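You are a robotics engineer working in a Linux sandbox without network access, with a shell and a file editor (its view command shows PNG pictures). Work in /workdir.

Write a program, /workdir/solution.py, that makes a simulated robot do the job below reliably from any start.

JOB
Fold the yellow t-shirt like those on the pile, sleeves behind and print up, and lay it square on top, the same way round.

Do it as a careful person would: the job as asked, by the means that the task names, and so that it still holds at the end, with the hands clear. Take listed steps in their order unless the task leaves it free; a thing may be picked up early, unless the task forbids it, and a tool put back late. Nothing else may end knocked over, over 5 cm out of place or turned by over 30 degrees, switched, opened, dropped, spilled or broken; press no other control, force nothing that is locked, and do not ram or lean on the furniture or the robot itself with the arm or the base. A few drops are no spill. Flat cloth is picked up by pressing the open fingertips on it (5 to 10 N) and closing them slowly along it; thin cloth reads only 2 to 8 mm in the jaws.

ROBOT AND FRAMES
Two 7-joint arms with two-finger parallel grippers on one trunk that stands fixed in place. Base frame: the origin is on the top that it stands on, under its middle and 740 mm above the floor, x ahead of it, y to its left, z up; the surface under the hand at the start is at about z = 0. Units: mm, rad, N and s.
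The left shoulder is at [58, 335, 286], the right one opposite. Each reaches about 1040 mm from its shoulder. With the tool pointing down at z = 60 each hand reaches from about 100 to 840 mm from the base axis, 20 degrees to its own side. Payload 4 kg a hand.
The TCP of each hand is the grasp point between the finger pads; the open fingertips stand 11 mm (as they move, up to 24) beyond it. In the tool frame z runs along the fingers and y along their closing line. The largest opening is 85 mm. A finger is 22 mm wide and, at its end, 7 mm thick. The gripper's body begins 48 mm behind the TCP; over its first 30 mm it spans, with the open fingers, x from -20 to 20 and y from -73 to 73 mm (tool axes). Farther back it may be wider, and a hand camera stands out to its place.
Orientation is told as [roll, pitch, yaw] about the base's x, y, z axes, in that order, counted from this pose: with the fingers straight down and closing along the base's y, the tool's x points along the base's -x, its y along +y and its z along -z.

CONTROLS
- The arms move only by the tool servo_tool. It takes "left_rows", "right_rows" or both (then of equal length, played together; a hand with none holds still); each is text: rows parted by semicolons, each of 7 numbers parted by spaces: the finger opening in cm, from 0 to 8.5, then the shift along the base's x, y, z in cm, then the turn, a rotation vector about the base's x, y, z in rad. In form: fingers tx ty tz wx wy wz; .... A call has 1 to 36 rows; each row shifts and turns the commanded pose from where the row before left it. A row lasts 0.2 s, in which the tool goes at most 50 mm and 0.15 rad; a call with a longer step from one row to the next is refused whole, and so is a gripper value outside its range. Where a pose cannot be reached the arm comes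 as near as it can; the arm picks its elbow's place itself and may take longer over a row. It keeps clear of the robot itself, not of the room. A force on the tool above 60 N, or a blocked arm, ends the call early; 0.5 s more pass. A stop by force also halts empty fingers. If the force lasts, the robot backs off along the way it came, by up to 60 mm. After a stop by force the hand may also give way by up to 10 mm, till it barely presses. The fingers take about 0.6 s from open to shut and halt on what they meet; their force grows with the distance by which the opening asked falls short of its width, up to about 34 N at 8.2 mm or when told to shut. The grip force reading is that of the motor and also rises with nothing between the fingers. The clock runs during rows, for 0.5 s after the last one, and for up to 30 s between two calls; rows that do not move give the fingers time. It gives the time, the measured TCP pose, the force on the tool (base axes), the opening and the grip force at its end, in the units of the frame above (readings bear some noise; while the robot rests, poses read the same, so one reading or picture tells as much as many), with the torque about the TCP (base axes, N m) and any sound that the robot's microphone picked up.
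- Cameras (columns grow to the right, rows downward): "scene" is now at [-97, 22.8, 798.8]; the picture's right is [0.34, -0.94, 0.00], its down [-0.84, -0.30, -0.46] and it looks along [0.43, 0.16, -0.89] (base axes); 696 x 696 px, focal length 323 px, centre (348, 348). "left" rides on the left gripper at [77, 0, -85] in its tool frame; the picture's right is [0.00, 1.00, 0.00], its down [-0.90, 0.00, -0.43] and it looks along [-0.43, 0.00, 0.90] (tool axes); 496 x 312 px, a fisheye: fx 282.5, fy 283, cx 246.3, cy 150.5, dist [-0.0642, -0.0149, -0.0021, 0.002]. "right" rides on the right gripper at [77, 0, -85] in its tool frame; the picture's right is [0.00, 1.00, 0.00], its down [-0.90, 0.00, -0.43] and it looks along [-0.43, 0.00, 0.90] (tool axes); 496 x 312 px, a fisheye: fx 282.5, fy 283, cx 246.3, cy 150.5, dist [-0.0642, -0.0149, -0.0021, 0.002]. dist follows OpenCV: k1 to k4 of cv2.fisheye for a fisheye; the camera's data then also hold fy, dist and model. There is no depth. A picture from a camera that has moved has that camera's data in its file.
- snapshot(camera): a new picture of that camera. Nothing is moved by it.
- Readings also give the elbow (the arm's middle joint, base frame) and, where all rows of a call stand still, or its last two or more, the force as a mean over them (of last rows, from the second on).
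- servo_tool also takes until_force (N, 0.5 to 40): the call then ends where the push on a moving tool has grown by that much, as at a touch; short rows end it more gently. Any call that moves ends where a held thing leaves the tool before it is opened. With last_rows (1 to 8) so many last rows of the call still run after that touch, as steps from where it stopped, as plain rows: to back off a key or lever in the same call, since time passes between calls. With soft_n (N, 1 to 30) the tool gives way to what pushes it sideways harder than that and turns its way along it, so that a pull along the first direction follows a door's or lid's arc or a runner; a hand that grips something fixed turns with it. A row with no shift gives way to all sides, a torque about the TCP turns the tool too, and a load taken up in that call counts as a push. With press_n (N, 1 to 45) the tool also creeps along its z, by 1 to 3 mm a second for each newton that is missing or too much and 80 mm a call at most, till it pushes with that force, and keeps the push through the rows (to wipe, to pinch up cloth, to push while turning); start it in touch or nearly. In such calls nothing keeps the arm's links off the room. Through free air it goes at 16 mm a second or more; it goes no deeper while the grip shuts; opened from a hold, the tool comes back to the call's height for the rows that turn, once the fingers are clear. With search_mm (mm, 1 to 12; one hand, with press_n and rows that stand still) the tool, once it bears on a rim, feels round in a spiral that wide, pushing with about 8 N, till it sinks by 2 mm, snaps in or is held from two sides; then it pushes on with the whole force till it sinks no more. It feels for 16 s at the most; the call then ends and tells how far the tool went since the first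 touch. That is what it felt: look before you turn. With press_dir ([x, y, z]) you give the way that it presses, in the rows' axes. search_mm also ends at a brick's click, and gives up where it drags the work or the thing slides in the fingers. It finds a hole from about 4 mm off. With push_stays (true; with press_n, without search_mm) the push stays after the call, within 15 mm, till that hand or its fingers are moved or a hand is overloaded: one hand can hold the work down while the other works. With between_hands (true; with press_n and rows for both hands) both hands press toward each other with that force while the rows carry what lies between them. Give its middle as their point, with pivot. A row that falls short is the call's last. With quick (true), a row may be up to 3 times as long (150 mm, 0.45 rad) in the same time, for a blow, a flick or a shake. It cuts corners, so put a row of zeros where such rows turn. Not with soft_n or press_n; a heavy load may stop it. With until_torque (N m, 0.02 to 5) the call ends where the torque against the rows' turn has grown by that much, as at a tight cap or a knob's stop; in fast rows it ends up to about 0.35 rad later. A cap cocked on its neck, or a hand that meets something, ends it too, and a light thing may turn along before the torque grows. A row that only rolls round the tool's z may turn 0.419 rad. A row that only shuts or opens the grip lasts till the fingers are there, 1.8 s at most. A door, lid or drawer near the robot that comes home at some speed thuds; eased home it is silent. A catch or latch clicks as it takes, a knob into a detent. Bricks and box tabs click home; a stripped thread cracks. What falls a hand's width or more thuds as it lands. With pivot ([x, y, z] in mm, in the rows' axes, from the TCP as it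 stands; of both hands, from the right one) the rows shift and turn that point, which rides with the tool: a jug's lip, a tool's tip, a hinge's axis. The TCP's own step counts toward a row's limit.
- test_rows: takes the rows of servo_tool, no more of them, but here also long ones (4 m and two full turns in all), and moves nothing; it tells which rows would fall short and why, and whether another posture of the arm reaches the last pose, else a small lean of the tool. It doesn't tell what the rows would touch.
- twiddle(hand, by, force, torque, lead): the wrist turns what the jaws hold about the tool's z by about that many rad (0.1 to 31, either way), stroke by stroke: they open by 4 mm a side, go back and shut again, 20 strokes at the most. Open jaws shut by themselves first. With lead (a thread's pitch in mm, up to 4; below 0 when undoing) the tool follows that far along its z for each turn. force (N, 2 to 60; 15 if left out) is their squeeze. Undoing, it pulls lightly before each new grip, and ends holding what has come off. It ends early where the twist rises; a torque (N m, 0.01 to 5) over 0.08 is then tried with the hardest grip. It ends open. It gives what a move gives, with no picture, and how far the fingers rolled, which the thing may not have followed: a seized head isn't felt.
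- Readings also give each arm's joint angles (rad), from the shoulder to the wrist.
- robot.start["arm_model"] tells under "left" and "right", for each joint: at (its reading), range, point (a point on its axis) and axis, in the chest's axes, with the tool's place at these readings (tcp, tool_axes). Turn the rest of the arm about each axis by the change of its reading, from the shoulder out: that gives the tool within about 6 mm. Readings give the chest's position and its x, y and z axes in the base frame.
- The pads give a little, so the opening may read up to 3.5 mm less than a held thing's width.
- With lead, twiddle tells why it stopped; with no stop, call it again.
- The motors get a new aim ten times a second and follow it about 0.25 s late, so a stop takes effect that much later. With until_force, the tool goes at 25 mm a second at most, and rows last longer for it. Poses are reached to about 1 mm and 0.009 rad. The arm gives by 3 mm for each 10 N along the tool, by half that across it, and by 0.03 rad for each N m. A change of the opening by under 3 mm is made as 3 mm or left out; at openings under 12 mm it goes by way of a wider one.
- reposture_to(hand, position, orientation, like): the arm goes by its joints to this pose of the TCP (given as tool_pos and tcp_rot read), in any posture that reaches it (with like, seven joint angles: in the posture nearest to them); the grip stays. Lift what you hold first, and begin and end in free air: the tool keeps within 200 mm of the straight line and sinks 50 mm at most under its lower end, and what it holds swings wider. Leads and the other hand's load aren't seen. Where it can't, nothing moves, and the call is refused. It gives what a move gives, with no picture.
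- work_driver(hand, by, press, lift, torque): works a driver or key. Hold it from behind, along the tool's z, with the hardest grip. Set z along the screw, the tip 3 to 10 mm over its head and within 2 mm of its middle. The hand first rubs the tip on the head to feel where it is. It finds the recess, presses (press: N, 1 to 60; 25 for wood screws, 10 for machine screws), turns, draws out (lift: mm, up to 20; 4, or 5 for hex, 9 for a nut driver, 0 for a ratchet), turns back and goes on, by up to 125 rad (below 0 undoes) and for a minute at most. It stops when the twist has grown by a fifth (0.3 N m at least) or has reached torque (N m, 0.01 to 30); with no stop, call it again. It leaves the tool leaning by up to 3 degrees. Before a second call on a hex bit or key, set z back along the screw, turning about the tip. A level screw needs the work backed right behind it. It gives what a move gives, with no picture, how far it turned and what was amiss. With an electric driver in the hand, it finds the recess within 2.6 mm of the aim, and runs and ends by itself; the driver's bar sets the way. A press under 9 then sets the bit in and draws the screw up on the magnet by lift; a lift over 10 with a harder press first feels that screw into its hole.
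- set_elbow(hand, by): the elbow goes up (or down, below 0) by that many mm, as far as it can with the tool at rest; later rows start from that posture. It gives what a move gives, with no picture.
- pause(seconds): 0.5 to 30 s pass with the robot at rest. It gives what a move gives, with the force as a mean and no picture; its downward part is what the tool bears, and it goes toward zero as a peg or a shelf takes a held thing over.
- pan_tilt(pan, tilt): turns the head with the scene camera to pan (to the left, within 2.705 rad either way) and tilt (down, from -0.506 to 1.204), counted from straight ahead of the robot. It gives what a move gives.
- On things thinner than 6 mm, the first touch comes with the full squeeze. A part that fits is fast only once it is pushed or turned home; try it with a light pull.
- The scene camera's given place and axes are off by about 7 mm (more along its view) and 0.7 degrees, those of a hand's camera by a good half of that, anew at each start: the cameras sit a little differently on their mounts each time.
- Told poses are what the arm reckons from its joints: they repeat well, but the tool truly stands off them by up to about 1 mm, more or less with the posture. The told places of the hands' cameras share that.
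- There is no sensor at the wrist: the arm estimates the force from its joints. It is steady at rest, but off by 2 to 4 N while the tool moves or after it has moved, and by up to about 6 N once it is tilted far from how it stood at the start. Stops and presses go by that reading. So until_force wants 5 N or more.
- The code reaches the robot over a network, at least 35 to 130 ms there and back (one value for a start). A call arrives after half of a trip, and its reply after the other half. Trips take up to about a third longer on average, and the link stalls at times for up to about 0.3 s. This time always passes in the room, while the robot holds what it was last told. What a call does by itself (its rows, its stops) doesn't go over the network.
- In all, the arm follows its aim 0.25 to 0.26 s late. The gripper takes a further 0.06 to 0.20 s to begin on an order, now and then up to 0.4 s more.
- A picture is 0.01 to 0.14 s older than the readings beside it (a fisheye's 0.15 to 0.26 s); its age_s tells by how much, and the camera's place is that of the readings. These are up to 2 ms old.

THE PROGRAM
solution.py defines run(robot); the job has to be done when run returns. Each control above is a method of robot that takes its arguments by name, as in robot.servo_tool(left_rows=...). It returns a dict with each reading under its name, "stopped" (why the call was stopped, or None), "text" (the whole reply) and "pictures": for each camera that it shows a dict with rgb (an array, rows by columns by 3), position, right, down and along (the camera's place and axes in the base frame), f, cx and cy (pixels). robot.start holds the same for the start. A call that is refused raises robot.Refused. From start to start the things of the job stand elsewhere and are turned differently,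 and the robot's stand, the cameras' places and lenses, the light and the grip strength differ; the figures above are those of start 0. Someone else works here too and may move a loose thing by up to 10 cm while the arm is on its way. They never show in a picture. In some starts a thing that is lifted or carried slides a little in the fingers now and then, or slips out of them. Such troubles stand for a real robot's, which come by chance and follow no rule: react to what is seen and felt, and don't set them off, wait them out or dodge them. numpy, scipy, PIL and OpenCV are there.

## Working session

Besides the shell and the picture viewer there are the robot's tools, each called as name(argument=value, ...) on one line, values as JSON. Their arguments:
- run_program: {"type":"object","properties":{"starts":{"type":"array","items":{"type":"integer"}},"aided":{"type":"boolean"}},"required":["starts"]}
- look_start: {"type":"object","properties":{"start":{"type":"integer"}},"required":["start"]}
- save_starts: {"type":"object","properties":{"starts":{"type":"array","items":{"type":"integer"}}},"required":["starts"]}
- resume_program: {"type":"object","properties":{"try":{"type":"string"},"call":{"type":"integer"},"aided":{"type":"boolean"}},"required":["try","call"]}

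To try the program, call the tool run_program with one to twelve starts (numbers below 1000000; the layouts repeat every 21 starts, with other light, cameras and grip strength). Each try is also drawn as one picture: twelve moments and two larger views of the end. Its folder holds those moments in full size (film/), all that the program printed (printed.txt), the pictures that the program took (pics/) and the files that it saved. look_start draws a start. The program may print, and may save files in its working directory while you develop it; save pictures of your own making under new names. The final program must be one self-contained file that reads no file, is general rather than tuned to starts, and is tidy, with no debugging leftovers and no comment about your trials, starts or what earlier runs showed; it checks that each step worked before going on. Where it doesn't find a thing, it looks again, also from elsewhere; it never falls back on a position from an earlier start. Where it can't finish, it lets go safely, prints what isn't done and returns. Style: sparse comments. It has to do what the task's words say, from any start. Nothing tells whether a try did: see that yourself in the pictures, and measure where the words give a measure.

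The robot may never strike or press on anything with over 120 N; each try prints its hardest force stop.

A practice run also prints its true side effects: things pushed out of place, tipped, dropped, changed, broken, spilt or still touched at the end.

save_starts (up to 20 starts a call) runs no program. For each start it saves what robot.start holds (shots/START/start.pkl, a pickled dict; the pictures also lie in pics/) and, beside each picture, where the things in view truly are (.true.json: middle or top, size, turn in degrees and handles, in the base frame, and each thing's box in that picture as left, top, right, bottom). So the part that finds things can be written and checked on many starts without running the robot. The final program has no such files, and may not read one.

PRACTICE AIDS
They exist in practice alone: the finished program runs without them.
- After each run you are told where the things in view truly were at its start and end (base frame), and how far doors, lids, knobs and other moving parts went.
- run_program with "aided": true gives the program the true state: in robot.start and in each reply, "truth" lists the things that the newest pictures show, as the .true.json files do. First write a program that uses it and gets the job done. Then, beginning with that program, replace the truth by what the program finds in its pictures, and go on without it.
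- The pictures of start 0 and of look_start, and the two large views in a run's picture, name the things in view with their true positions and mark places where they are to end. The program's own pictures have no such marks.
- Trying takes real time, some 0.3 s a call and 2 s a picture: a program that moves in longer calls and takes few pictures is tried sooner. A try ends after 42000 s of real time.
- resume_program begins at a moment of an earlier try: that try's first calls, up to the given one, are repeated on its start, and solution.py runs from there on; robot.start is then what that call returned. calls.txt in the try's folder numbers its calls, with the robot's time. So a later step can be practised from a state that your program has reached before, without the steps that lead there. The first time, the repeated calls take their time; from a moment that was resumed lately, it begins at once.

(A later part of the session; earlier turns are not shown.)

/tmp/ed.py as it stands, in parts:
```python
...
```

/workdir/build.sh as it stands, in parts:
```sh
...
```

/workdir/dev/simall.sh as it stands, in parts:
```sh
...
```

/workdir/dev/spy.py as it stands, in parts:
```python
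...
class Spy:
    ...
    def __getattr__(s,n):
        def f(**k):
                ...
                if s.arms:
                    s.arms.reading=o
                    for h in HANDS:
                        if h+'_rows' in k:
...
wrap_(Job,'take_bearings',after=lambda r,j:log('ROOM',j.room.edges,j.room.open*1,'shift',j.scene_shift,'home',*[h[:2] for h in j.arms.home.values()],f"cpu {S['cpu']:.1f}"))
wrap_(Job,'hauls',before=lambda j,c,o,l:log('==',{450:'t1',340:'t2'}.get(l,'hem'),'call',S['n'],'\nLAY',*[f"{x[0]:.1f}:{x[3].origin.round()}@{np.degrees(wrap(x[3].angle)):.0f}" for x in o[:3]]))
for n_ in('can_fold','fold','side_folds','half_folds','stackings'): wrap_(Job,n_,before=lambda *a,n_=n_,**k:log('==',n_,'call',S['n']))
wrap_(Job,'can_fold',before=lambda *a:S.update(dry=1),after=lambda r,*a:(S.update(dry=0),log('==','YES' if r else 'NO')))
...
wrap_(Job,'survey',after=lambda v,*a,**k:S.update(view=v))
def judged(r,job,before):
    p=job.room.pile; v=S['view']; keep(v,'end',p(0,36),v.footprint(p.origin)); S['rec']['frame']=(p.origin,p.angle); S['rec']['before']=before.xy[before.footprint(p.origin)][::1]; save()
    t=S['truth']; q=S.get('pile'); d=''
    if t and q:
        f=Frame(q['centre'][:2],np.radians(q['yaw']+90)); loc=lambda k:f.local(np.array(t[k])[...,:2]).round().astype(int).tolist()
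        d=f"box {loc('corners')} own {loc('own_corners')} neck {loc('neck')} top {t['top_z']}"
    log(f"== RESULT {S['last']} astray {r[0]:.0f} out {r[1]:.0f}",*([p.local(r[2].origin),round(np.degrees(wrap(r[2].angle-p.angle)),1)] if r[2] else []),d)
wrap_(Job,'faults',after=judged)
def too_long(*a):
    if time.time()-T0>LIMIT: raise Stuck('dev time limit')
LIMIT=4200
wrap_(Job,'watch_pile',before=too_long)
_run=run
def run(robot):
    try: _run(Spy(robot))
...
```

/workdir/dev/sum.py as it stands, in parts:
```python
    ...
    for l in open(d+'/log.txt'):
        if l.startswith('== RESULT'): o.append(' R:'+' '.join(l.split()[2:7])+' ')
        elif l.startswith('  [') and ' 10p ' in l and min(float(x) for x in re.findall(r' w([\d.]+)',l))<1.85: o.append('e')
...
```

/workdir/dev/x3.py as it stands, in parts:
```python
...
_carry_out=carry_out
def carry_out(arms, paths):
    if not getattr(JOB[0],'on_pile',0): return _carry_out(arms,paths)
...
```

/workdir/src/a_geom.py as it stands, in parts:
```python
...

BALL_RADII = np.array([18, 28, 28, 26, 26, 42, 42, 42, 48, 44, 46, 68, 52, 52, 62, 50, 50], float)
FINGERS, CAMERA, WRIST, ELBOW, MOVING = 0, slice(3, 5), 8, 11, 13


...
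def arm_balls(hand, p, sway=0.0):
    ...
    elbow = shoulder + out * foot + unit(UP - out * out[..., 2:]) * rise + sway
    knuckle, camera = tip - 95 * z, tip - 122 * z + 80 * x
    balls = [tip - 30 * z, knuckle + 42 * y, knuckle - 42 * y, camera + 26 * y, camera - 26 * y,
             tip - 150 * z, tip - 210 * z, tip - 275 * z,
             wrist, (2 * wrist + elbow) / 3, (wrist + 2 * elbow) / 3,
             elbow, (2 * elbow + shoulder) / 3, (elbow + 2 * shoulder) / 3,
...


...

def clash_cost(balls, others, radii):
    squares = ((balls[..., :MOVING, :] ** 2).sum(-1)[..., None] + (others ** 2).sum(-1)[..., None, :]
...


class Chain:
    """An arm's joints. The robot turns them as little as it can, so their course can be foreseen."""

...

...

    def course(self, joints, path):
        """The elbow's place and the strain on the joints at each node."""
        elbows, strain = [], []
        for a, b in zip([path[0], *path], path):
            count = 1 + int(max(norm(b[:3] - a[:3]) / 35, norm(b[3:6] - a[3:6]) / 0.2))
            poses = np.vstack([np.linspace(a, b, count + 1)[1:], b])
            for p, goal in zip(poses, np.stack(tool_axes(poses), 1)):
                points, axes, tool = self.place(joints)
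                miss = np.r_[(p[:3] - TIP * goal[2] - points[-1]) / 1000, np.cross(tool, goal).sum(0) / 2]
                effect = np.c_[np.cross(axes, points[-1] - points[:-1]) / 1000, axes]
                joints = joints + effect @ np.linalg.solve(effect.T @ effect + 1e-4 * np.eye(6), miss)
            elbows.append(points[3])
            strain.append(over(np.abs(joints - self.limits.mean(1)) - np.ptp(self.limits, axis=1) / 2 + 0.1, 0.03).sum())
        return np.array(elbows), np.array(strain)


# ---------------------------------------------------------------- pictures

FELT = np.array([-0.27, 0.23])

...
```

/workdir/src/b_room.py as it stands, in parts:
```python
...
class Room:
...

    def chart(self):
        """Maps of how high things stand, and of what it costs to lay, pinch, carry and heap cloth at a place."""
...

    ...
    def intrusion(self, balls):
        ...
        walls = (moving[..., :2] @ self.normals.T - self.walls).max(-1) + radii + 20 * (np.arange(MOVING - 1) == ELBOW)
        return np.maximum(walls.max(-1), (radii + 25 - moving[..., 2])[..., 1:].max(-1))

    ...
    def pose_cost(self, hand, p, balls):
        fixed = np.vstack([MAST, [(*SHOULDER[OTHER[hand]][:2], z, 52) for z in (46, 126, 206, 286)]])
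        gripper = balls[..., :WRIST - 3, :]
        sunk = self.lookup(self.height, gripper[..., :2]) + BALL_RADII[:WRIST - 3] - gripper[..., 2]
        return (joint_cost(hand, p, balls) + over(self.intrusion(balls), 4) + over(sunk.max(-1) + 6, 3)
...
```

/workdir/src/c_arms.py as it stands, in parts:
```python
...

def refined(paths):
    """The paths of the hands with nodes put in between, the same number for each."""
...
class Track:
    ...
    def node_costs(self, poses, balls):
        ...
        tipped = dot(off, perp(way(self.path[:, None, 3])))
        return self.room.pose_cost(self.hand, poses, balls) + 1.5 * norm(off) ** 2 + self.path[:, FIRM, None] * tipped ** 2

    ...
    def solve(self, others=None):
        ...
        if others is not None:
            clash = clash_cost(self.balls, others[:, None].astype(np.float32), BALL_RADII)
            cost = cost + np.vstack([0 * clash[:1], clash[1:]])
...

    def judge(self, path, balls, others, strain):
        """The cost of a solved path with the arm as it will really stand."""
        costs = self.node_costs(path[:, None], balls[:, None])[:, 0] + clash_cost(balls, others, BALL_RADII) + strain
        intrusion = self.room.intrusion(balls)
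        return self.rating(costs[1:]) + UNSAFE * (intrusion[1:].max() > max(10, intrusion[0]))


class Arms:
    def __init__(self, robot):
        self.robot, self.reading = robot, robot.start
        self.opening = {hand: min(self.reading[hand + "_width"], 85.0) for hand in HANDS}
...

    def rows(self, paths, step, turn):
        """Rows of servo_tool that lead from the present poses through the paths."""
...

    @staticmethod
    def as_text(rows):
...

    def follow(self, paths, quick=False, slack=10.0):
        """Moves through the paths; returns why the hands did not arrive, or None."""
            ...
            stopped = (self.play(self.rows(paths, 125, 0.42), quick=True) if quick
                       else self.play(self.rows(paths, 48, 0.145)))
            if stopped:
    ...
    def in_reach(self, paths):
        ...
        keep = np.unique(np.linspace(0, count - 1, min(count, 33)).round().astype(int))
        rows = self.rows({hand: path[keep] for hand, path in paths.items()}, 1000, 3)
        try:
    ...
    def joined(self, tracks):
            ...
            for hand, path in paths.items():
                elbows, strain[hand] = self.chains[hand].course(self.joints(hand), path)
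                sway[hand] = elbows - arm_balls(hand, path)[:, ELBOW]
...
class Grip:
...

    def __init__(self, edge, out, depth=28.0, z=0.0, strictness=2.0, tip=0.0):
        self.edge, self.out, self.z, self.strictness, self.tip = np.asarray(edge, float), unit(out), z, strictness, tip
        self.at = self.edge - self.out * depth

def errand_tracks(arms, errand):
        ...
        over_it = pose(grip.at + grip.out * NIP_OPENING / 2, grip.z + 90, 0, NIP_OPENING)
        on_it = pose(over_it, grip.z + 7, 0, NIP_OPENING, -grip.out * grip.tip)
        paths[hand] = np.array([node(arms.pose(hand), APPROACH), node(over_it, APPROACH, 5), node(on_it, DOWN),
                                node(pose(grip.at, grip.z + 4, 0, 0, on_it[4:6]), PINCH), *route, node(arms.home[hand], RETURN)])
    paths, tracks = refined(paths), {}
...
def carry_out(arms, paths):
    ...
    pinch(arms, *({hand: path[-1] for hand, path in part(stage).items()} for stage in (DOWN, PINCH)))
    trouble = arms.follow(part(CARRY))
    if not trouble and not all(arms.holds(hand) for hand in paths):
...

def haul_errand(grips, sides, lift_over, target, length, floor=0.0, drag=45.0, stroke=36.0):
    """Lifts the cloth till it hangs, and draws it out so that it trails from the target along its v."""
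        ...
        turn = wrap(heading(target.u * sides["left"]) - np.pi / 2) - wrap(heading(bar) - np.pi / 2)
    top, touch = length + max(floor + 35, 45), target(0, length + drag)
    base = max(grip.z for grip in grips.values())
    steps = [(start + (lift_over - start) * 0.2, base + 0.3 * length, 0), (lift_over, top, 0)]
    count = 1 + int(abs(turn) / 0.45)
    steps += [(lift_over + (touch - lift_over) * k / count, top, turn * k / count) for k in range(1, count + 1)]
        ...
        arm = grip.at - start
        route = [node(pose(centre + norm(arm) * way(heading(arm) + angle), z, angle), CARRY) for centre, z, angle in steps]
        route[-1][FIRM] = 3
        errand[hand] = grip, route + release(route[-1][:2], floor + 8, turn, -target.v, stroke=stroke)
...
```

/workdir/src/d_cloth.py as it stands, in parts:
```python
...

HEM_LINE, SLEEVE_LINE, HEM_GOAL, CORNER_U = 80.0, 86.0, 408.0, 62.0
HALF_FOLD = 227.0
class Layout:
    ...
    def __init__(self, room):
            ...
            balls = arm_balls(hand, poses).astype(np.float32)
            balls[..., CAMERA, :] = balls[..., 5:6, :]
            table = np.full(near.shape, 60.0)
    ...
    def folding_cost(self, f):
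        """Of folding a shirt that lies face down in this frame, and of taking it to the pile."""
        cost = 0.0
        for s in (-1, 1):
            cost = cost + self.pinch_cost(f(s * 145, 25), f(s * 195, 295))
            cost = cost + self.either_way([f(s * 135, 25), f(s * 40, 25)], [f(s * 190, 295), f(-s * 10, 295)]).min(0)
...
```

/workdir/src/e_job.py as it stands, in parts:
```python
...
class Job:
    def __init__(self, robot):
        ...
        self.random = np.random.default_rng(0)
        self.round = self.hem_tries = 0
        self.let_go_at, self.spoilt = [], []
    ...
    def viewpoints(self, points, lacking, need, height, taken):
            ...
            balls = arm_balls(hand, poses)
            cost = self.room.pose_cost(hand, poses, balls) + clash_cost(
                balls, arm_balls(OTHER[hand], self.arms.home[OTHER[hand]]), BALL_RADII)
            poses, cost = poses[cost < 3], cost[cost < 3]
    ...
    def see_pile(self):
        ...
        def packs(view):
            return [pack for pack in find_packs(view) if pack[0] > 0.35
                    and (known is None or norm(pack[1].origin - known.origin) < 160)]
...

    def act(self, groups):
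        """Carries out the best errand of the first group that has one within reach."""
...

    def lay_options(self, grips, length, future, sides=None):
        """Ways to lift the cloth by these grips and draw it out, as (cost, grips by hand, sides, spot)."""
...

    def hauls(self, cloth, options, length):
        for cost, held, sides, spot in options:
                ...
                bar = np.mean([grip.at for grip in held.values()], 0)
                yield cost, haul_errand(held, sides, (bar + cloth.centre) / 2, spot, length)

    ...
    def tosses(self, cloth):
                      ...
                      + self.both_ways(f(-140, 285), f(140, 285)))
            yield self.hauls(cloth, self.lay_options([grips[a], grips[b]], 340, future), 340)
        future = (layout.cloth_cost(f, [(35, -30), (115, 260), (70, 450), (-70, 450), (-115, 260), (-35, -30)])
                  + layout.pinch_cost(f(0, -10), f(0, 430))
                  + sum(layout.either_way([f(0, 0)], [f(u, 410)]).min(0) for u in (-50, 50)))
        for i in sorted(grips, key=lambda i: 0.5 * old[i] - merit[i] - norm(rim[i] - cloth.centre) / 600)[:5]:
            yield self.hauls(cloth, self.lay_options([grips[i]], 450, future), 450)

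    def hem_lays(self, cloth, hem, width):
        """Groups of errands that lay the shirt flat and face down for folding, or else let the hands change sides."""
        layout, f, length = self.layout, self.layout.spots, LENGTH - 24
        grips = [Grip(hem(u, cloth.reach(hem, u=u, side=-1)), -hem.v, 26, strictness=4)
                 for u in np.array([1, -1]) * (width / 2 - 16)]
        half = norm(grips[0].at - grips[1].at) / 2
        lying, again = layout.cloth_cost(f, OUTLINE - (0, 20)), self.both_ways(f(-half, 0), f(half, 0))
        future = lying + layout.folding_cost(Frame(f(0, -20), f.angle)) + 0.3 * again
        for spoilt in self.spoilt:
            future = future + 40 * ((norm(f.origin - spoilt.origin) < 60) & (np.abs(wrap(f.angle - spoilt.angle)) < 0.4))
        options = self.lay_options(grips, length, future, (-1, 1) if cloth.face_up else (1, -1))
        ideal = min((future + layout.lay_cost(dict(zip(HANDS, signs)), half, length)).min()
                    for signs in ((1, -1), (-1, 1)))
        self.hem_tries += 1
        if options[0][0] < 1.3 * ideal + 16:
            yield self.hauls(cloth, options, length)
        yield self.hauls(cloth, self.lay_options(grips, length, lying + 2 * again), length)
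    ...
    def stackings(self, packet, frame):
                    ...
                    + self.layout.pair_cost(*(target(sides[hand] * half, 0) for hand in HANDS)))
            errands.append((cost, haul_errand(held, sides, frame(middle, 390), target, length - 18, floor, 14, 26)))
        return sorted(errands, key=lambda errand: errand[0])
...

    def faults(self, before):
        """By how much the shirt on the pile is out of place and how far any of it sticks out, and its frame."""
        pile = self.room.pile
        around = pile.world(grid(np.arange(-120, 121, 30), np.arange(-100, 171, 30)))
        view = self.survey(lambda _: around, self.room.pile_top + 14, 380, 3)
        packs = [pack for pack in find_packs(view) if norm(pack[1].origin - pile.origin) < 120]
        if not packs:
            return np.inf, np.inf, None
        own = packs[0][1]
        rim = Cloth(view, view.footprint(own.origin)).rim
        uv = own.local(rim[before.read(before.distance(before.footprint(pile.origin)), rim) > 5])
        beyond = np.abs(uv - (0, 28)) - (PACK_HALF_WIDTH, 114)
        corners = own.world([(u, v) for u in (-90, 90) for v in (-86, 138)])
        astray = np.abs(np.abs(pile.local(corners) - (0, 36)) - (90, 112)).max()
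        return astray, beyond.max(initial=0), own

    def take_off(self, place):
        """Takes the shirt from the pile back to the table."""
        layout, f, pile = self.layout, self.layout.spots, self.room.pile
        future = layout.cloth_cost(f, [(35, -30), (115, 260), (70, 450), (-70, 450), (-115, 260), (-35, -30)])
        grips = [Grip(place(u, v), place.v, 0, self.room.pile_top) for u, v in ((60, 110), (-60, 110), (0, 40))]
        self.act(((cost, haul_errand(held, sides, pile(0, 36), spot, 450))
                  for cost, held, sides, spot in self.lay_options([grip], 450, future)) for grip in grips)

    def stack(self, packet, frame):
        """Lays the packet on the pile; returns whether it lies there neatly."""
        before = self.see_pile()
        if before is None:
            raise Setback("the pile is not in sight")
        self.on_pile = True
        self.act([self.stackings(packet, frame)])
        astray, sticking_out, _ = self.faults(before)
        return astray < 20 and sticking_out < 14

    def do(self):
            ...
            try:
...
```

```bash
cd /workdir && cat > /tmp/p.py <<'E'
exec(open('/tmp/ed.py').read())
sub(A,'''BALL_RADII = np.array([18, 28, 28, 26, 26, 42, 42, 42, 48, 44, 46, 68, 52, 52, 62, 50, 50], float)
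FINGERS, CAMERA, WRIST, ELBOW, MOVING = 0, slice(3, 5), 8, 11, 13
''','''BALL_RADII = np.array([16, 16, 28, 28, 26, 26, 42, 42, 42, 48, 44, 46, 68, 52, 52, 62, 50, 50], float)
CAMERA, PALM, WRIST, ELBOW, MOVING = slice(4, 6), 6, 9, 12, 14
JOINT_STEP = 0.19
''')
sub(A,'''    knuckle, camera = tip - 95 * z, tip - 122 * z + 80 * x
    balls = [tip - 30 * z, knuckle + 42 * y,''','''    pads, jaw = tip - 28 * z, (p[..., 6:7] / 2 + 3) * y
    knuckle, camera = tip - 95 * z, tip - 122 * z + 80 * x
    balls = [pads + jaw, pads - jaw, knuckle + 42 * y,''')
sub(A,'''knuckle - 42 * y, camera + 26 * y, camera - 26 * y,
             tip - 150 * z, tip - 210 * z, tip - 275 * z,
             wrist,''','''knuckle - 42 * y, camera + 26 * y, camera - 26 * y,
             tip - 150 * z, tip - 210 * z, tip - 275 * z,
             wrist,''')
between(A,'def clash_cost','class Chain','''def clearance(balls, others, radii=BALL_RADII):
    """The least gap between an arm and other balls."""
    squares = ((balls[..., :MOVING, :] ** 2).sum(-1)[..., None] + (others ** 2).sum(-1)[..., None, :]
               - 2 * balls[..., :MOVING, :] @ np.swapaxes(others, -1, -2))
    return (np.sqrt(np.maximum(squares, 0)) - BALL_RADII[:MOVING, None] - radii).min((-1, -2))


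def clash_cost(balls, others, radii=BALL_RADII):
    return over(20 - clearance(balls, others, radii), 9)


''')
between(A,'    def course','# ---------------------------------------------------------------- pictures','''    def course(self, joints, path):
        """At each node the elbow's place, the strain on the joints, and the rows they need to get there."""
        elbows, strain, rows = [], [], []
        for a, b in zip([path[0], *path], path):
            count = 1 + int(max(norm(b[:3] - a[:3]) / 35, norm(b[3:6] - a[3:6]) / 0.2))
            poses, fastest = np.vstack([np.linspace(a, b, count + 1)[1:], b]), 0
            for p, goal in zip(poses, np.stack(tool_axes(poses), 1)):
                points, axes, tool = self.place(joints)
                miss = np.r_[(p[:3] - TIP * goal[2] - points[-1]) / 1000, np.cross(tool, goal).sum(0) / 2]
                effect = np.c_[np.cross(axes, points[-1] - points[:-1]) / 1000, axes]
                step = effect @ np.linalg.solve(effect.T @ effect + 1e-4 * np.eye(6), miss)
                joints, fastest = joints + step, max(fastest, np.abs(step).max())
            elbows.append(points[3])
            strain.append(over(np.abs(joints - self.limits.mean(1)) - np.ptp(self.limits, axis=1) / 2 + 0.1, 0.03).sum())
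            rows.append(min(fastest, 0.5) * count / JOINT_STEP)
        return np.array(elbows), np.array(strain), np.array(rows)


''')
sub(B,"(radii + 25 - moving[..., 2])[..., 1:].max(-1))","(radii + 25 - moving[..., 2])[..., 2:].max(-1))")
sub(B,'''        gripper = balls[..., :WRIST - 3, :]
        sunk = self.lookup(self.height, gripper[..., :2]) + BALL_RADII[:WRIST - 3] - gripper[..., 2]''','''        gripper = balls[..., :PALM, :]
        sunk = self.lookup(self.height, gripper[..., :2]) + BALL_RADII[:PALM] - gripper[..., 2]''')
sub(D,"balls[..., 5:6, :]","balls[..., PALM, None, :]")
sub(C,"others[:, None].astype(np.float32), BALL_RADII)","others[:, None].astype(np.float32))")
between(C,'    def judge','class Arms','''    def judge(self, path, balls, others, strain):
        """The cost of a solved path with the arm as it will really stand."""
        costs = self.node_costs(path[:, None], balls[:, None])[:, 0] + clash_cost(balls, others) + strain
        intrusion = self.room.intrusion(balls)
        gaps = clearance(halved(balls), halved(np.broadcast_to(others, balls.shape)))
        unsafe = intrusion[1:].max() > max(10, intrusion[0]) or gaps[1:].min() < min(-8, gaps[0] - 3)
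        return self.rating(costs[1:]) + UNSAFE * unsafe


''')
sub(C,'''def refined(paths):''','''def halved(run):
    """A run of things with the middles between them put in."""
    twice = np.repeat(run, 2, axis=0)
    return (twice[1:] + twice[:-1]) / 2


def refined(paths):''')
between(C,'    def rows(self','    @staticmethod','''    def rows(self, paths, step, turn, paced=True):
        """Rows of servo_tool that lead from the present poses through the paths, at a pace the joints can keep."""
        def between(poses):
            x, y, z = tool_axes(poses)
            turns = Rotation.from_matrix(np.stack([x, y, z], -1))
            return np.c_[poses[1:, 6] / 10, np.diff(poses[:, :3] - TIP * z, axis=0) / 10,
                         (turns[1:] * turns[:-1].inv()).as_rotvec()]

        paths = {hand: np.vstack([self.pose(hand), path[:, :7]]) for hand, path in paths.items()}
        needs = [self.chains[hand].course(self.joints(hand), path)[2][1:] if paced else np.abs(np.diff(path[:, 3])) / 2
                 for hand, path in paths.items()]
        rows = {hand: [] for hand in paths}
        for i, count in enumerate(1 + np.max(needs, 0).astype(int)):
            while True:
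                legs = {hand: between(np.linspace(path[i], path[i + 1], count + 1)) for hand, path in paths.items()}
                if all(norm(leg[:, 1:4]).max() * 10 <= step and norm(leg[:, 4:]).max() <= turn
                       for leg in legs.values()):
                    break
                count += 1
            for hand, leg in legs.items():
                leg[:, 0] = paths[hand][i + 1, 6] / 10
                rows[hand].extend(leg)
        return rows

''')
sub(C,"for hand, path in paths.items()}, 1000, 3)","for hand, path in paths.items()}, 1000, 3, False)")
sub(C,"elbows, strain[hand] = self","elbows, strain[hand], _ = self")
sub(E,'''            cost = self.room.pose_cost(hand, poses, balls) + clash_cost(
                balls, arm_balls(OTHER[hand], self.arms.home[OTHER[hand]]), BALL_RADII)''','''            waiting = arm_balls(OTHER[hand], self.arms.home[OTHER[hand]])
            cost = self.room.pose_cost(hand, poses, balls) + clash_cost(balls, waiting, BALL_RADII + 25)''')
sub(E,"pack[0] > 0.35","pack[0] > 0.3")
sub(C,'''    def __init__(self, edge, out, depth=28.0, z=0.0, strictness=2.0, tip=0.0):
        self.edge, self.out, self.z, self.strictness, self.tip = np.asarray(edge, float), unit(out), z, strictness, tip
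''','''    def __init__(self, edge, out, depth=28.0, z=0.0, strictness=2.0):
        self.edge, self.out, self.z, self.strictness = np.asarray(edge, float), unit(out), z, strictness
''')
sub(C,"on_it = pose(over_it, grip.z + 7, 0, NIP_OPENING, -grip.out * grip.tip)","on_it = pose(over_it, grip.z + 7, 0, NIP_OPENING)")
sub(C,"node(pose(grip.at, grip.z + 4, 0, 0, on_it[4:6]), PINCH)","node(pose(grip.at, grip.z + 4, 0, 0), PINCH)")
E
python3 /tmp/p.py; grep -n "FINGERS" src/*.py; for s in 66 87 63 84; do echo == $s; grep -A14 "== stackings" runs/019_start$s/log.txt | tail -17 | cut -c1-260; done
```

```text
== 66
  [116] t=262.5 (1342) 5q l:[359  78 201] y-0.0 q7 -0.1 l[-0. -0.] el25 w85.1 F1 r:[ 359 -580  200] y-0.0 q7 0.1 l[-0.  0.] el32 w85.1 F2 
--
== stackings call 156
PLAN call 157 cpu 0.7 r [350.6 -90.5] -> [ 316.8 -487.2] maxlean 0.71 pinchlean [-0.4  0.4] l [257.3   0.3] -> [ 439.5 -530.7] maxlean 1.01 pinchlean [ 0.2 -0.2] costs [10.5]
  [158] t=341.5 (1738) 12q l:[243 -14  96] y0.3 q7 -0.6 l[ 0.3 -0. ] el36 w38.4 F1 r:[ 336 -105   95] y1.7 q7 1.8 l[-0.4  0.4] el170 w38.0 F3 
  [159] t=342.9 (1745) 2 l:[244 -13   9] y0.3 q7 -0.5 l[ 0.2 -0.2] el23 w38.4 F2 r:[ 336 -104   13] y1.7 q7 1.8 l[-0.4  0.4] el175 w38.0 F2 
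  [160] t=345.5 (1794) 10p l:[258  -3   7] y0.2 q7 -0.5 l[ 0.2 -0.2] el20 w6.1 F10 r:[350 -91  12] y1.7 q7 1.8 l[-0.4  0.4] el174 w7.6 F9 
HANG shut bar 127 z 9 [-13 179  -3] [  5 178  -5] [26 76 11] [-61 103   2] [-14 172  -7]
  [163] t=348.4 (1845) 6 l:[326  72 208] y-0.0 q7 0.0 l[ 0.2 -0.2] el6 w4.8 F3 r:[421 -21 208] y1.6 q7 1.7 l[-0.2  0.4] el142 w6.8 F3 
HANG half bar 133 z 208 [ -52    2 -201] [  44   12 -187] [  28    6 -115] [ -73   -1 -140] [ -12  -26 -201]
  [166] t=349.9 (1866) 2 l:[353  95 286] y-0.1 q7 0.2 l[ 0.2 -0.2] el10 w4.8 F1 r:[446   3 288] y1.6 q7 1.7 l[-0.1  0.5] el134 w6.5 F3 
HANG hang bar 131 z 287 [ -61   21 -201] [  44   28 -187] [  27   19 -118] [ -77   13 -139] [ -15   -2 -204]
  [170] t=356.1 (1950) 21 l:[ 513 -324  288] y-2.5 q7 2.7 l[ 0.1 -0.6] el41 w4.0 F1 r:[ 391 -279  289] y-0.5 q7 0.7 l[0.5 0.5] el35 w4.4 F5 
HANG over bar 130 z 288 [ -94    4 -207] [ 106   28 -194] [  70   13 -140] [-103   -5 -144] [ -17  -31 -197]
  [173] t=358.1 (1976) 4 l:[ 490 -388  185] y-2.5 q7 2.7 l[-0.  -0.6] el41 w4.0 F3 r:[ 367 -344  185] y-0.3 q7 0.9 l[0.4 0.5] el33 w4.4 F4 
HANG laid bar 130 z 185 [ -93  -33 -183] [ 103  -24 -150] [  74  -19 -131] [-114  -36 -133] [ -15  -58 -183]
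  [176] t=360.2 (2013) 5 l:[ 440 -531   61] y-2.4 q7 2.6 l[ 0.2 -0.9] el35 w3.6 F2 r:[ 317 -486   55] y0.2 q7 1.1 l[0.3 0.4] el49 w4.4 F5 
== 87
  [246] t=556.1 (2394) 10 l:[347   4   5] y-1.5 q7 0.6 l[0.1 0. ] el132 w2.0 F4 r:[ 161 -221   11] y-0.0 q7 -0.7 l[-0.1 -0.4] el47 w2.9 F2 
--
== stackings call 284
PLAN call 285 cpu 18.9 r [375.5 -95.3] -> [ 325.3 -490.9] maxlean 1.07 pinchlean [-0.3  0.7] l [288.3 -14.4] -> [ 437.5 -530.6] maxlean 0.91 pinchlean [ 0.1 -0.1] costs [100111.9     14.7     42.      14.8     17.      19.7     77.1 100397.7    194.1    149.9 
  [286] t=655.5 (2681) 12q l:[275 -28  92] y0.3 q7 -0.4 l[ 0.1 -0.1] el10 w38.3 F2 r:[ 358 -105   99] y1.4 q7 1.7 l[-0.4  0.6] el220 w38.3 F5 
  [287] t=657.3 (2695) 2 l:[274 -28   9] y0.3 q7 -0.5 l[ 0.1 -0.1] el2 w38.3 F1 r:[ 358 -103   13] y1.4 q7 1.7 l[-0.3  0.7] el229 w38.3 F3 
  [288] t=659.9 (2732) 10p l:[287 -17   8] y0.2 q7 -0.4 l[ 0.1 -0.1] el6 w6.8 F10 r:[374 -94  11] y1.4 q7 1.7 l[-0.3  0.7] el228 w7.9 F11 
HANG shut bar 116 z 10 [ -6 180  -8] [ 18 177  -8] [-25 103   5] [-21  55   3] [  6 163  -8]
  [291] t=662.1 (2764) 6 l:[356  57 206] y-0.0 q7 0.0 l[ 0.3 -0.2] el15 w6.8 F4 r:[444 -26 210] y1.3 q7 1.4 l[-0.2  0.5] el164 w7.6 F4 
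HANG half bar 121 z 208 [ -22   20 -188] [   8   21 -196] [ -28   19 -127] [-20   3 -77] [   6  -14 -192]
  [294] t=663.4 (2779) 2 l:[380  79 283] y-0.1 q7 0.2 l[ 0.3 -0.2] el5 w6.8 F3 r:[467  -3 284] y1.3 q7 1.4 l[-0.3  0.5] el145 w7.6 F4 
HANG hang bar 119 z 284 [ -22   20 -189] [  13   22 -196] [ -26   19 -129] [-19   4 -79] [   8  -19 -193]
  [298] t=668.7 (2850) 21 l:[ 508 -327  286] y-2.5 q7 2.2 l[ 0.4 -0.5] el94 w5.9 F3 r:[ 399 -287  285] y-0.8 q7 0.4 l[0.4 0.9] el61 w6.8 F5 
HANG over bar 116 z 285 [ -74   -8 -201] [ 113    4 -194] [  19   -5 -162] [-37  -5 -93] [  15  -33 -176]
  [301] t=670.4 (2875) 4 l:[ 487 -389  186] y-2.5 q7 2.2 l[ 0.3 -0.5] el87 w5.9 F2 r:[ 375 -349  186] y-0.7 q7 0.4 l[0.3 0.9] el84 w6.8 F5 
HANG laid bar 119 z 186 [ -90  -51 -172] [ 105  -38 -178] [   8  -40 -142] [-42  -4 -98] [  12  -63 -170]
  [304] t=672.3 (2913) 5 l:[ 438 -532   61] y-2.4 q7 1.9 l[ 0.2 -0.9] el100 w5.6 F4 r:[ 326 -490   56] y-0.2 q7 0.6 l[0.3 0.4] el62 w7.6 F4 
== 63
  [66] t=147.7 (990) 5 l:[ 98  14 100] y1.5 q7 -1.7 l[-0. -0.] el43 w23.6 F2 r:[383  62 100] y-0.9 q7 -0.9 l[-0.  0.] el15 w24.0 F2 
--
== stackings call 100
PLAN call 101 cpu 2.0 r [335.  -61.2] -> [350.2 391. ] maxlean 0.73 pinchlean [0.  0.2] l [328.7  61. ] -> [340.6 513. ] maxlean 0.12 pinchlean [-0.  -0.1] costs [1.8]
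  [102] t=224.0 (1376) 6q l:[309  61  91] y2.4 q7 -1.9 l[-0.  -0.1] el31 w38.4 F0 r:[316 -61  92] y0.8 q7 0.7 l[0.  0.2] el93 w38.4 F1 
  [103] t=225.0 (1385) 2 l:[310  61   9] y2.4 q7 -1.7 l[-0.  -0.1] el15 w38.4 F3 r:[316 -61  11] y0.8 q7 0.6 l[-0.   0.3] el83 w38.4 F2 
  [104] t=227.5 (1454) 10p l:[329  60   8] y2.4 q7 -1.7 l[-0.  -0.1] el19 w7.7 F9 r:[333 -61   9] y0.8 q7 0.6 l[-0.   0.3] el87 w6.8 F11 
HANG shut bar 122 z 9 [-10 180   1] [  5 160   1] [-74  79   9] [29 68  9] [ -3 178  -7]
  [107] t=229.6 (1511) 6 l:[431  61 209] y2.2 q7 -1.9 l[ 0.  -0.1] el38 w6.8 F1 r:[438 -62 209] y0.9 q7 0.9 l[0.  0.2] el101 w3.6 F2 
HANG half bar 123 z 209 [ -49   23 -201] [  40    7 -186] [ -67    8 -124] [  34   -7 -100] [   6  -17 -206]
  [110] t=230.7 (1537) 2 l:[467  62 287] y2.1 q7 -1.9 l[ 0.  -0.1] el38 w6.8 F1 r:[473 -62 289] y1.0 q7 0.9 l[-0.   0.3] el94 w3.6 F4 
HANG hang bar 124 z 288 [ -51    8 -202] [  41    2 -188] [ -67   -1 -127] [  34  -10 -102] [   3  -38 -208]
  [114] t=235.4 (1650) 12 l:[121 495 287] y0.4 q7 -1.1 l[-0.  -0.1] el240 w6.8 F1 r:[129 373 292] y0.1 q7 0.2 l[-0.6  0.4] el91 w3.6 F3 
HANG over bar 123 z 289 [ -44   22 -204] [  43   16 -190] [ -62    4 -133] [  29   -3 -106] [ -10  -10 -207]
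  [117] t=237.8 (1696) 4 l:[185 501 183] y0.7 q7 -1.1 l[-0.  0.] el130 w6.8 F1 r:[196 380 187] y0.2 q7 0.3 l[-0.4  0.4] el95 w3.6 F1 
HANG laid bar 122 z 185 [ -51  -44 -146] [  51  -43 -145] [ -63  -37 -117] [  31  -29 -102] [ -10  -72 -183]
  [120] t=240.6 (1746) 5 l:[341 513  52] y1.0 q7 -1.7 l[-0. -0.] el124 w7.1 F4 r:[349 391  57] y0.4 q7 0.3 l[-0.   0.4] el73 w3.2 F5 
== 84
== fold call 72
--
== stackings call 112
  [113] test: right hand would fall short: rows (row 19: the arm would meet the other arm; short by 45.0 mm and 0.0 rad; another posture of the arm reaches the last pose)
  [114] test: left hand would fall short: row 19 (row 19: the arm would meet the other arm; short by 38.0 mm and 0.0 rad; another posture of the arm reaches the last pose) / right hand would fall short: row 19 (row 19: the arm would meet the other arm; short b
PLAN call 115 cpu 2.3 r [311.8 -60.6] -> [358.5 390.8] maxlean 0.73 pinchlean [0. 0.] l [304.1  55.8] -> [348.3 507. ] maxlean 0.12 pinchlean [0. 0.] costs [1.6 8.7 2.6]
  [116] t=242.1 (1357) 6q l:[287  56  91] y2.5 q7 -2.3 l[ 0. -0.] el20 w38.4 F1 r:[293 -62  90] y-2.4 q7 -1.6 l[-0. -0.] el187 w38.4 F3 
  [117] t=243.1 (1366) 2 l:[285  56   8] y2.5 q7 -2.3 l[-0.  0.] el19 w38.4 F3 r:[293 -61   8] y-2.4 q7 -1.4 l[-0. -0.] el183 w38.4 F5 
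  [118] t=245.6 (1427) 10p l:[303  55   8] y2.4 q7 -2.2 l[-0. -0.] el19 w6.5 F11 r:[312 -59   8] y-2.4 q7 -1.4 l[0. 0.] el182 w8.2 F11 
HANG shut bar 114 z 8 [ 14 151   7] [  1 152   1] [-78  99  18] [52 83  3] [  2 189  -6]
  [121] t=248.3 (1493) 6 l:[410  60 213] y2.3 q7 -2.2 l[-0.  0.] el23 w5.4 F0 r:[419 -58 215] y-2.2 q7 -1.6 l[ 0. -0.] el167 w4.8 F2 
HANG half bar 119 z 214 [ -45   11 -183] [  23   20 -181] [ -72    7 -144] [  51  -14 -125] [   4  -12 -211]
  [124] t=249.5 (1518) 2 l:[450  60 295] y2.2 q7 -2.1 l[-0.  0.] el24 w5.4 F1 r:[457 -57 294] y-2.1 q7 -1.7 l[-0.  0.] el151 w4.8 F3 
HANG hang bar 118 z 295 [ -45    8 -185] [  26   11 -181] [ -68    2 -149] [  52  -23 -124] [   6  -34 -217]
  [128] t=254.5 (1633) 12 l:[120 486 297] y0.4 q7 -1.1 l[ 0.  -0.1] el237 w5.4 F2 r:[129 370 300] y-3.0 q7 -2.5 l[-0.6  0.4] el70 w4.8 F2 
HANG over bar 117 z 298 [ -44   20 -187] [  22   27 -180] [ -66    9 -153] [  41  -18 -129] [  -9  -22 -215]
  [131] t=256.1 (1666) 4 l:[189 493 189] y0.7 q7 -1.1 l[ 0. -0.] el120 w5.4 F1 r:[199 377 195] y-2.9 q7 -2.3 l[-0.5  0.4] el80 w4.8 F3 
```

```bash
cd /workdir && python3 dev/sum.py 018 330; grep -h "test:" runs/018_start25/log.txt | cut -c1-250 | head -8; grep -h -B3 -A3 "meet the robot" runs/018_start25/log.txt | grep -v test: | head -12 | cut -c1-250
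```

```text
21 #02t0 #03T1 #04H6 #05[FFGS0 1 45 2 ]|F0 #06F0 #07G6 #08S2  R:09_end astray 16 out 28  t 250.8 real 1615
22 #02t0 #03T0 #04T1 #05H7 #06H2 #07[FFGS0 1 10 14 ]|F0 #08F1 ee#09G10 eee#10S11 {[140](right hand): blocked (upper arm on something outside); }#11t0 #12T0 #13T0 #14H4 e#15H8 #16[FFGS1 0 5 38 ]|F1 #17F1 #18G5 #19S4  R:20_end astray 33 out 42  t 702.4 real 4158
23 #02t0 #03T1 #04T1 #05H11 #06H4 e#07[FFGS0 1 12 1 ]|F0 #08F1 #09G11 eee<the pinch came up empty>#10T10 e#11T1 #12H66 #13H13 eee#14H12 eee#15T2 #16T0 #17H6 eee t 696.5 real 3841
24 #02t0 #03T1 #04H10 e#05[FFGS2 2 2 11 ]|F2 #06F2 #07G2 #08S8  R:09_end astray 21 out 39  t 290.3 real 1805
25 #02t0 #03T3 #04T0 #05H9 #06[FFGS2 2 4 x NO]H5 #07[FFGS1 1 1 x NO]H11 eee#08[FFGS1 1 1 x NO]H8 eee#09[FFGS1 1 1 x NO]H5 ee#10H9 #11[FFGS1 1 3 x NO]H6 #12[FFGS1 0 3 x NO]H2 #13[FFGS0 0 4 x NO]H5 #14[FFGS1 1 2 4 ]|F1 #15F1 #16<a side did not fold straight>#17T2  t 718.8 real 3712
26 #02t0 #03T1 eee#04T1 e#05T4 #06T2 e#07H2 e#08H5 #09[FFGS2 2 4 1 ]|F2 #10F2 e#11G4 #12S1  R:13_end astray 21 out 40  t 400.0 real 3316
28 #02t0 e#03T0 #04T1 #05H4 ee#06[FFGS0 0 13 10 ]|F0 #07<a side did not fold straight>#08T3 #09T1 e{[121](right hand): the held thing left the tool; the commande}#10T4 e#11T2 e#12T1 ee{[173](right hand): the held thing left the tool; the commande}#13T1 #14T3 #15H4 #16H9 eee t 590.2 real 3458
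30 #02t0 #03T0 #04T7 #05T8 e#06T3 #07H8 #08H2 #09[FFGS2 1 6 7 ]|F2 #10F1 #11<a side did not fold straight>#12T0 #13T1 #14T1 #15H8 #16H2 #17[FFGS0 1 5 7 ]|F0 #18F1 #19<a side did not fold straight> t 690.3 real 3672
33 #02t3 e#03T7 #04H4 ee#05[FFGS1 0 48 1 ]|F1 #06F1 #07G8 eee<the pinch came up empty>#08T2 e#09T1 e#10H0 #11H3 #12H5 #13T2 e#14T2 #15H2 e#16H6 ee#17[FFGS1 0 40 1 ]|F1 #18F0 #19G6 #20S0  R:21_end astray 21 out 35  t 731.2 real 4184
36 #02t2 e#03T7 #04T3 #05H2 #06H5 #07[FFGS0 6 1 x NO]H2 #08H1 #09H2 #10T3 eee#11H5 #12[FFGS0 1 11 2 ]|F0 #13F1 #14G12 eee<the pinch came up empty>#15T2 #16T1 #17T6  t 686.5 real 3720
37 #02t0 #03T0 #04T1 #05H5 #06H4 #07H9 #08[FFGS1 0 8 13 ]|F1 #09F0 #10<a side did not fold straight>#11T0 #12T1 e#13H10 #14H61 #15H4 #16T3 e#17T1  t 659.6 real 3566
40 #02t0 #03T4 e#04T2 #05T2 e#06H3 #07H2 #08H3 #09[FFGS1 1 4 5 ]|F1 #10F1 #11G1 #12S9  R:13_end astray 35 out 33  t 538.0 real 2996
  [71] test: right hand would fall short: row 11 (row 11: the arm would meet the robot's body; short by 80.0 mm and 0.122 rad; another posture of the arm reaches the last pose)
  [72] test: right hand would fall short: rows (row 10: the arm would meet the robot's body; short by 8.0 mm and 0.017 rad; another posture of the arm reaches the last pose)
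  [73] test: right hand would fall short: row 11 (row 11: the arm would meet the robot's body; short by 74.0 mm and 0.157 rad; another posture of the arm reaches the last pose)
  [74] test: right hand would fall short: row 11 (row 11: the arm would meet the robot's body; short by 79.0 mm and 0.122 rad; another posture of the arm reaches the last pose)
  [75] test: right hand would fall short: row 11 (row 11: the arm would meet the robot's body; short by 80.0 mm and 0.122 rad; another posture of the arm reaches the last pose)
  [76] test: left hand would fall short: rows (row 8: the arm would meet the robot's body; short by 12.0 mm and 0.087 rad; another posture of the arm reaches the last pose) / right hand would fall short: row 10 (row 10: the arm would meet the other a
  [77] test: left hand would fall short: rows (row 8: the arm would meet the robot's body; short by 6.0 mm and 0.052 rad; another posture of the arm reaches the last pose) / right hand would fall short: row 10 (row 10: the arm would meet the other ar
  [78] test: left hand would fall short: row 8 (row 8: the arm would meet the robot's body; short by 32.0 mm and 0.227 rad; another posture of the arm reaches the last pose) / right hand would fall short: row 8 (row 8: the arm would meet the other ar
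== stackings call 68
PLAN call 69 cpu 0.8 l [ 54.2 209.6] -> [109.5 244.3] maxlean 0.56 pinchlean [-0.2  0.5] r [194.3 -47.8] -> [280.7   6.5] maxlean 0.12 pinchlean [0. 0.] costs [2.]
PLAN call 70 cpu 1.1 l [269.8 341.3] -> [215.7 307.3] maxlean 0.53 pinchlean [-0.2  0.4] r [449.4 112.6] -> [343.9  46.2] maxlean 0.12 pinchlean [0. 0.] costs [1.6]
PLAN call 80 cpu 6.9 l [111.  226.4] -> [313.  -94.9] maxlean 0.64 pinchlean [0.1 0.5] r [229.3 300.5] -> [431.2 -20.6] maxlean 0.38 pinchlean [-0.2  0. ] costs [ 4.4  6.5  5.5  3.5  4.8 14.  31.5  9.6  9.8 21.2]
PLAN none
== NO
== hem call 85 
--
PLAN call 103 cpu 0.6 l [123.5 202.4] -> [189.9 240.2] maxlean 0.45 pinchlean [-0.2  0.4] r [254.5 -61.1] -> [349.9  -6.8] maxlean 0.12 pinchlean [0. 0.] costs [0.9]
PLAN call 104 cpu 1.0 l [344.4 327. ] -> [296.7 299.8] maxlean 0.18 pinchlean [-0.1  0.1] r [516.7  88.3] -> [414.3  30. ] maxlean 0.12 pinchlean [0. 0.] costs [1.1]
PLAN call 105 cpu 0.9 r [185.  216.8] -> [ 372.6 -112.4] maxlean 0.18 pinchlean [0.1 0.1] l [307.6 287.6] -> [495.6 -42.3] maxlean 0.25 pinchlean [-0.1  0. ] costs [1.3]
PLAN none
```

```bash
cd /workdir && cat > /tmp/p.py <<'E'
exec(open('/tmp/ed.py').read())
sub(C,"return self.room.pose_cost(self.hand, poses, balls) + 1.5 * norm(off) ** 2 + self.path[:, FIRM, None] * tipped ** 2",
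"""leaning = 1.5 * norm(off) ** 2 + self.path[:, FIRM, None] * (tipped ** 2 + 0.3 * norm(off) ** 2)
        return self.room.pose_cost(self.hand, poses, balls) + leaning""")
sub(C,"def follow(self, paths, quick=False, slack=10.0):","def follow(self, paths, quick=False, slack=10.0, pace=1.0):")
sub(C,"self.rows(paths, 48, 0.145)","self.rows(paths, 48 * pace, 0.145 * pace)")
sub(C,"def carry_out(arms, paths):","def carry_out(arms, paths, pace):")
sub(C,"trouble = arms.follow(part(CARRY))","trouble = arms.follow(part(CARRY), pace=pace)")
sub(C,"drag=45.0, stroke=36.0):","drag=45.0, stroke=36.0, firm=0.0):")
sub(C,'''        route = [node(pose(centre + norm(arm) * way(heading(arm) + angle), z, angle), CARRY) for centre, z, angle in steps]
''','''        route = [node(pose(centre + norm(arm) * way(heading(arm) + angle), z, angle), CARRY, firm)
                 for centre, z, angle in steps]
''')
sub(D,"HEM_LINE, SLEEVE_LINE, HEM_GOAL, CORNER_U = 80.0, 86.0, 408.0, 62.0","HEM_LINE, SLEEVE_LINE, HEM_GOAL, CORNER_U = 75.0, 86.0, 408.0, 62.0")
sub(D,'''        cost = 0.0
        for s in (-1, 1):
            cost = cost + self.pinch_cost(f(s * 145, 25), f(s * 195, 295))''','''        cost = 2.5 * wrap(f.angle - self.room.pile.angle - np.pi) ** 2
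        for s in (-1, 1):
            cost = cost + self.pinch_cost(f(s * 145, 25), f(s * 195, 295), f(s * CORNER_U, -10))''')
between(E,'    def act(self','    def lay_options','''    def act(self, groups, good=12.0, pace=1.0):
        """Carries out the best errand of the first group that has one within reach."""
        self.arms.go_home()
        for errands in groups:
            paths, errand = choose_plan(self.arms, errands, good)
            if paths is not None:
                self.let_go_at = [route[-4][:2] for _, route in errand.values()]
                return carry_out(self.arms, paths, pace)
        raise Setback("the hands cannot get at the shirt")

''')
sub(E,'''        future = (layout.cloth_cost(f, [(35, -30), (115, 260), (70, 450), (-70, 450), (-115, 260), (-35, -30)])
                  + layout.pinch_cost(f(0, -10), f(0, 430))
                  + sum(layout.either_way([f(0, 0)], [f(u, 410)]).min(0) for u in (-50, 50)))
        for i in sorted(grips, key=lambda i: 0.5 * old[i] - merit[i] - norm(rim[i] - cloth.centre) / 600)[:5]:
            yield self.hauls(cloth, self.lay_options([grips[i]], 450, future), 450)
''','''        for i in sorted(grips, key=lambda i: 0.5 * old[i] - merit[i] - norm(rim[i] - cloth.centre) / 600)[:5]:
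            yield self.hauls(cloth.centre, self.lay_options([grips[i]], 450, self.trailing_cost()), 450)
        if self.room.pile_gap(rim).min() < 30:
            yield from self.take_offs(self.room.pile)

    def trailing_cost(self):
        """Of a shirt that one hand has drawn out at each spot."""
        layout, f = self.layout, self.layout.spots
        return (layout.cloth_cost(f, [(35, -30), (115, 260), (70, 450), (-70, 450), (-115, 260), (-35, -30)])
                + layout.pinch_cost(f(0, -10), f(0, 430))
                + sum(layout.either_way([f(0, 0)], [f(u, 410)]).min(0) for u in (-50, 50)))

    def take_offs(self, place):
        """Groups of errands that take a shirt lying in this frame from the pile back to the table."""
        spots = [(55, 80), (-55, 80), (0, 40), (55, -20), (-55, -20)]
        for u, v in np.roll(spots, -self.take_off_tries, 0):
            grip = Grip(place(u, v), place.v, 0, self.room.pile_top, 0.3)
            yield self.hauls(self.room.pile(0, 36), self.lay_options([grip], 450, self.trailing_cost()), 450)
''')
sub(E,'''    def hauls(self, cloth, options, length):''','''    @staticmethod
    def hauls(centre, options, length):''')
sub(E,"(bar + cloth.centre) / 2, spot","(bar + centre) / 2, spot")
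s=open(E).read().replace("self.hauls(cloth, ","self.hauls(cloth.centre, "); open(E,'w').write(s)
sub(E,"self.round = self.hem_tries = 0","self.round = self.hem_tries = self.take_off_tries = 0")
sub(E,"target, length - 18, floor, 14, 26)","target, length - 18, floor, 14, 26, 5)")
sub(B,'''    def chart(self):''','''    def pile_gap(self, xy):
        """How far places lie outside the pile's edges."""
        middle = (0, (PACK_FOLD + PACK_TOP) / 2)
        return (np.abs(self.pile.local(xy) - middle) - (PACK_HALF_WIDTH, (PACK_TOP - PACK_FOLD) / 2)).max(-1)

    def chart(self):''')
sub(C,'''    top, touch = length + max(floor + 35, 45), target(0, length + drag)
    base = max(grip.z for grip in grips.values())
''','''    base = max(grip.z for grip in grips.values())
    top, touch = length + max(floor + 35, base + 20, 45), target(0, length + drag)
''')
between(E,'    def faults(self','def run(robot)','''    def faults(self, before):
        """The frame of the shirt on the pile, and by what share of the allowance it misses being neat."""
        pile = self.room.pile
        around = pile.world(grid(np.arange(-120, 121, 30), np.arange(-100, 171, 30)))
        view = self.survey(lambda _: around, self.room.pile_top + 20, 380, 3)
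        own = next((pack[1] for pack in find_packs(view) if norm(pack[1].origin - pile.origin) < 120), None)
        if own is None:
            return pile, np.inf
        rim = Cloth(view, view.footprint(own.origin)).rim
        uv = own.local(rim[before.read(before.distance(before.footprint(pile.origin)), rim) > 6])
        sticking_out = (np.abs(uv - (0, 30)) - (PACK_HALF_WIDTH, 114)).max(initial=0)
        overhang, shift = self.room.pile_gap(rim).max(), np.abs(pile.local(own.origin) - (0, 6)).max()
        return own, max(sticking_out / 16, overhang / 22, shift / 28, abs(wrap(own.angle - pile.angle)) / 0.15)

    def stack(self, packet, frame):
        """Lays the packet on the pile; returns its frame there and how far it is from neat."""
        before = self.see_pile()
        if before is None:
            raise Setback("the pile is not in sight")
        self.act([self.stackings(packet, frame)], 3, 0.55)
        return self.faults(before)

    def step(self):
        """Looks at the shirt and takes the job on from how it lies; returns whether it is done."""
        self.watch_pile()
        try:
            cloth = self.see_shirt(420)
        except Setback:
            self.take_off_tries += 1
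            if self.take_off_tries > 8:
                raise Stuck("the shirt is not in sight") from None
            return self.act(self.take_offs(self.room.pile))
        self.take_off_tries = 0
        frame = self.spread(cloth)
        if frame is None:
            return False
        place, fault = self.stack(*self.fold(cloth, frame))
        if fault < 1:
            return True
        if self.round > ROUNDS - 8:
            raise Stuck("it lies on the pile, but not neatly")
        return self.act(self.take_offs(place))

    def do(self):
        self.take_bearings()
        trouble = "the shirt would not lie flat"
        for self.round in range(ROUNDS):
            try:
                if self.step():
                    return
            except Setback as setback:
                trouble = str(setback)
                self.arms.let_go()
        raise Stuck(trouble)


ROUNDS = 45


''')
S='/workdir/dev/spy.py'
between(S,'def judged','def too_long','''def judged(r,job,before):
    p=job.room.pile; v=S['view']; keep(v,'end',p(0,36),v.footprint(p.origin)); S['rec']['frame']=(p.origin,p.angle); S['rec']['before']=before.xy[before.footprint(p.origin)][::1]; save()
    t=S['truth']; q=S.get('pile'); d=''
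    if t and q:
        f=Frame(q['centre'][:2],np.radians(q['yaw']+90)); loc=lambda k:f.local(np.array(t[k])[...,:2]).round().astype(int).tolist()
        d=f"box {loc('corners')} own {loc('own_corners')} neck {loc('neck')} top {t['top_z']}"
    log(f"== RESULT {S['last']} fault {r[1]:.2f}",p.local(r[0].origin),round(np.degrees(wrap(r[0].angle-p.angle)),1),d)
wrap_(Job,'faults',after=judged)
wrap_(Job,'take_offs',before=lambda *a:log('== O call',S['n']))
''')
sub(S,"before=lambda j,c,o,l:log('=='","before=lambda c,o,l:log('=='")
sub(S,"for n_ in('can_fold'","Job.hauls=staticmethod(Job.hauls)\nfor n_ in('can_fold'")
sub(S,"                    s.arms.reading=o\n","                    s.arms.reading=o\n") if 0 else None
sub(S,"LIMIT=4200","LIMIT=4500")
sub('/workdir/dev/sum.py',"l.split()[2:7]","l.split()[2:5]")
E
python3 /tmp/p.py; cat > dev/x4.py <<'E'

# ---- watch the stack carry (truth of the hem corners), and the foreseen elbows
_follow=Arms.follow
def hang(arms,tag):
    arms.robot.snapshot(camera='scene'); t=S['truth']
    if t:
        a,b=arms.pose('left')[:3],arms.pose('right')[:3]; m=(a+b)/2; f=Frame(m[:2],heading(perp(b[:2]-a[:2])))
        log('HANG',tag,f'bar {norm(a-b):.0f} z {m[2]:.0f}',*[np.r_[f.local(np.array(p[:2])),p[2]-m[2]].round().astype(int) for p in t['own_corners']+[t['neck']]])
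def follow(self,paths,quick=False,slack=10.,pace=1.):
    if pace<1 and S['truth']:
        z=paths['left'][:,2]; high=np.flatnonzero(z>z.max()-9); hang(self,'shut')
        for tag,a,b in (('hang',0,high[0]+1),('over',high[0]+1,high[-1]+1),('end',high[-1]+1,len(z))):
            r=_follow(self,{h:p[a:b] for h,p in paths.items()},quick,slack,pace) if b>a else None
            if r: return r
            hang(self,tag)
        return None
    want={h:self.chains[h].course(self.joints(h),np.vstack([self.pose(h),p[:,:7]]))[0][-1] for h,p in paths.items()}
    r=_follow(self,paths,quick,slack,pace); off=max(norm(want[h]-self.reading[h+'_elbow']) for h in want)
    if off>45 and not r: log(f'  ELBOW off {off:.0f}')
    return r
Arms.follow=follow
E
./build.sh && time dev/simall.sh 0 1 2 3 4 5 6 7
```

```text
1652 solution.py
0 t(0.2@119)0 T(3.4@-76)8 H(15.1@14)1 [FFGS0 0 27 10 ]|F0 F0 G16 S3 W[right wall -270 joint 0 clash 12] R:09_end fault 0.95  t 200.4 real 65
1 t(0.2@-121)0 T(6.0@-106)0 H(26.4@149)15 [FFGS9 0 16 15 ]|F9 F0 G12 S10  R:09_end fault 0.64  t 200.8 real 130
2 t(0.4@75)0 T(9.0@-90)2 H(24.7@-105)8 [FFGS6 2 5 53 ]|F6 F2 G4 S13  R:09_end fault 0.52  t 174.8 real 93
3 t(0.8@135)0 T(4.4@-120)2 H(14.3@-60)12 [FFGS16 2 5 12 ]|F9 F1 G6 S2  R:09_end fault 0.81  t 177.1 real 90
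4 t(0.0@-120)0 T(3.4@-75)1 H(11.1@-135)1 [FFGS0 0 16 6 ]|F0 F0 G2 S4  R:09_end fault 0.64  t 239.1 real 66
5 t(0.4@105)0 T(6.4@75)3 H(21.8@-30)2 [FFGS1 1 14 15 ]|F1 F1 G10 S3  R:09_end fault 0.52  t 205.2 real 59
6 t(0.6@105)0 T(6.1@75)1 H(23.5@-30)4 [FFGS2 3 26 7 ]|F2 F3 G10 S4  R:09_end fault 0.47  t 256.9 real 66
7 t(0.4@-105)0 T(7.7@-105)5 W[left wall -171 joint 14 clash 0]H(25.0@150)3 [FFGS3 1 8 12 ]|F3 F3 G7 W[right wall -38 joint 0 clash 15]S3  R:09_end fault 0.52  t 185.1 real 55
real	5m36.721s
user	9m40.414s
sys	0m37.180s
```

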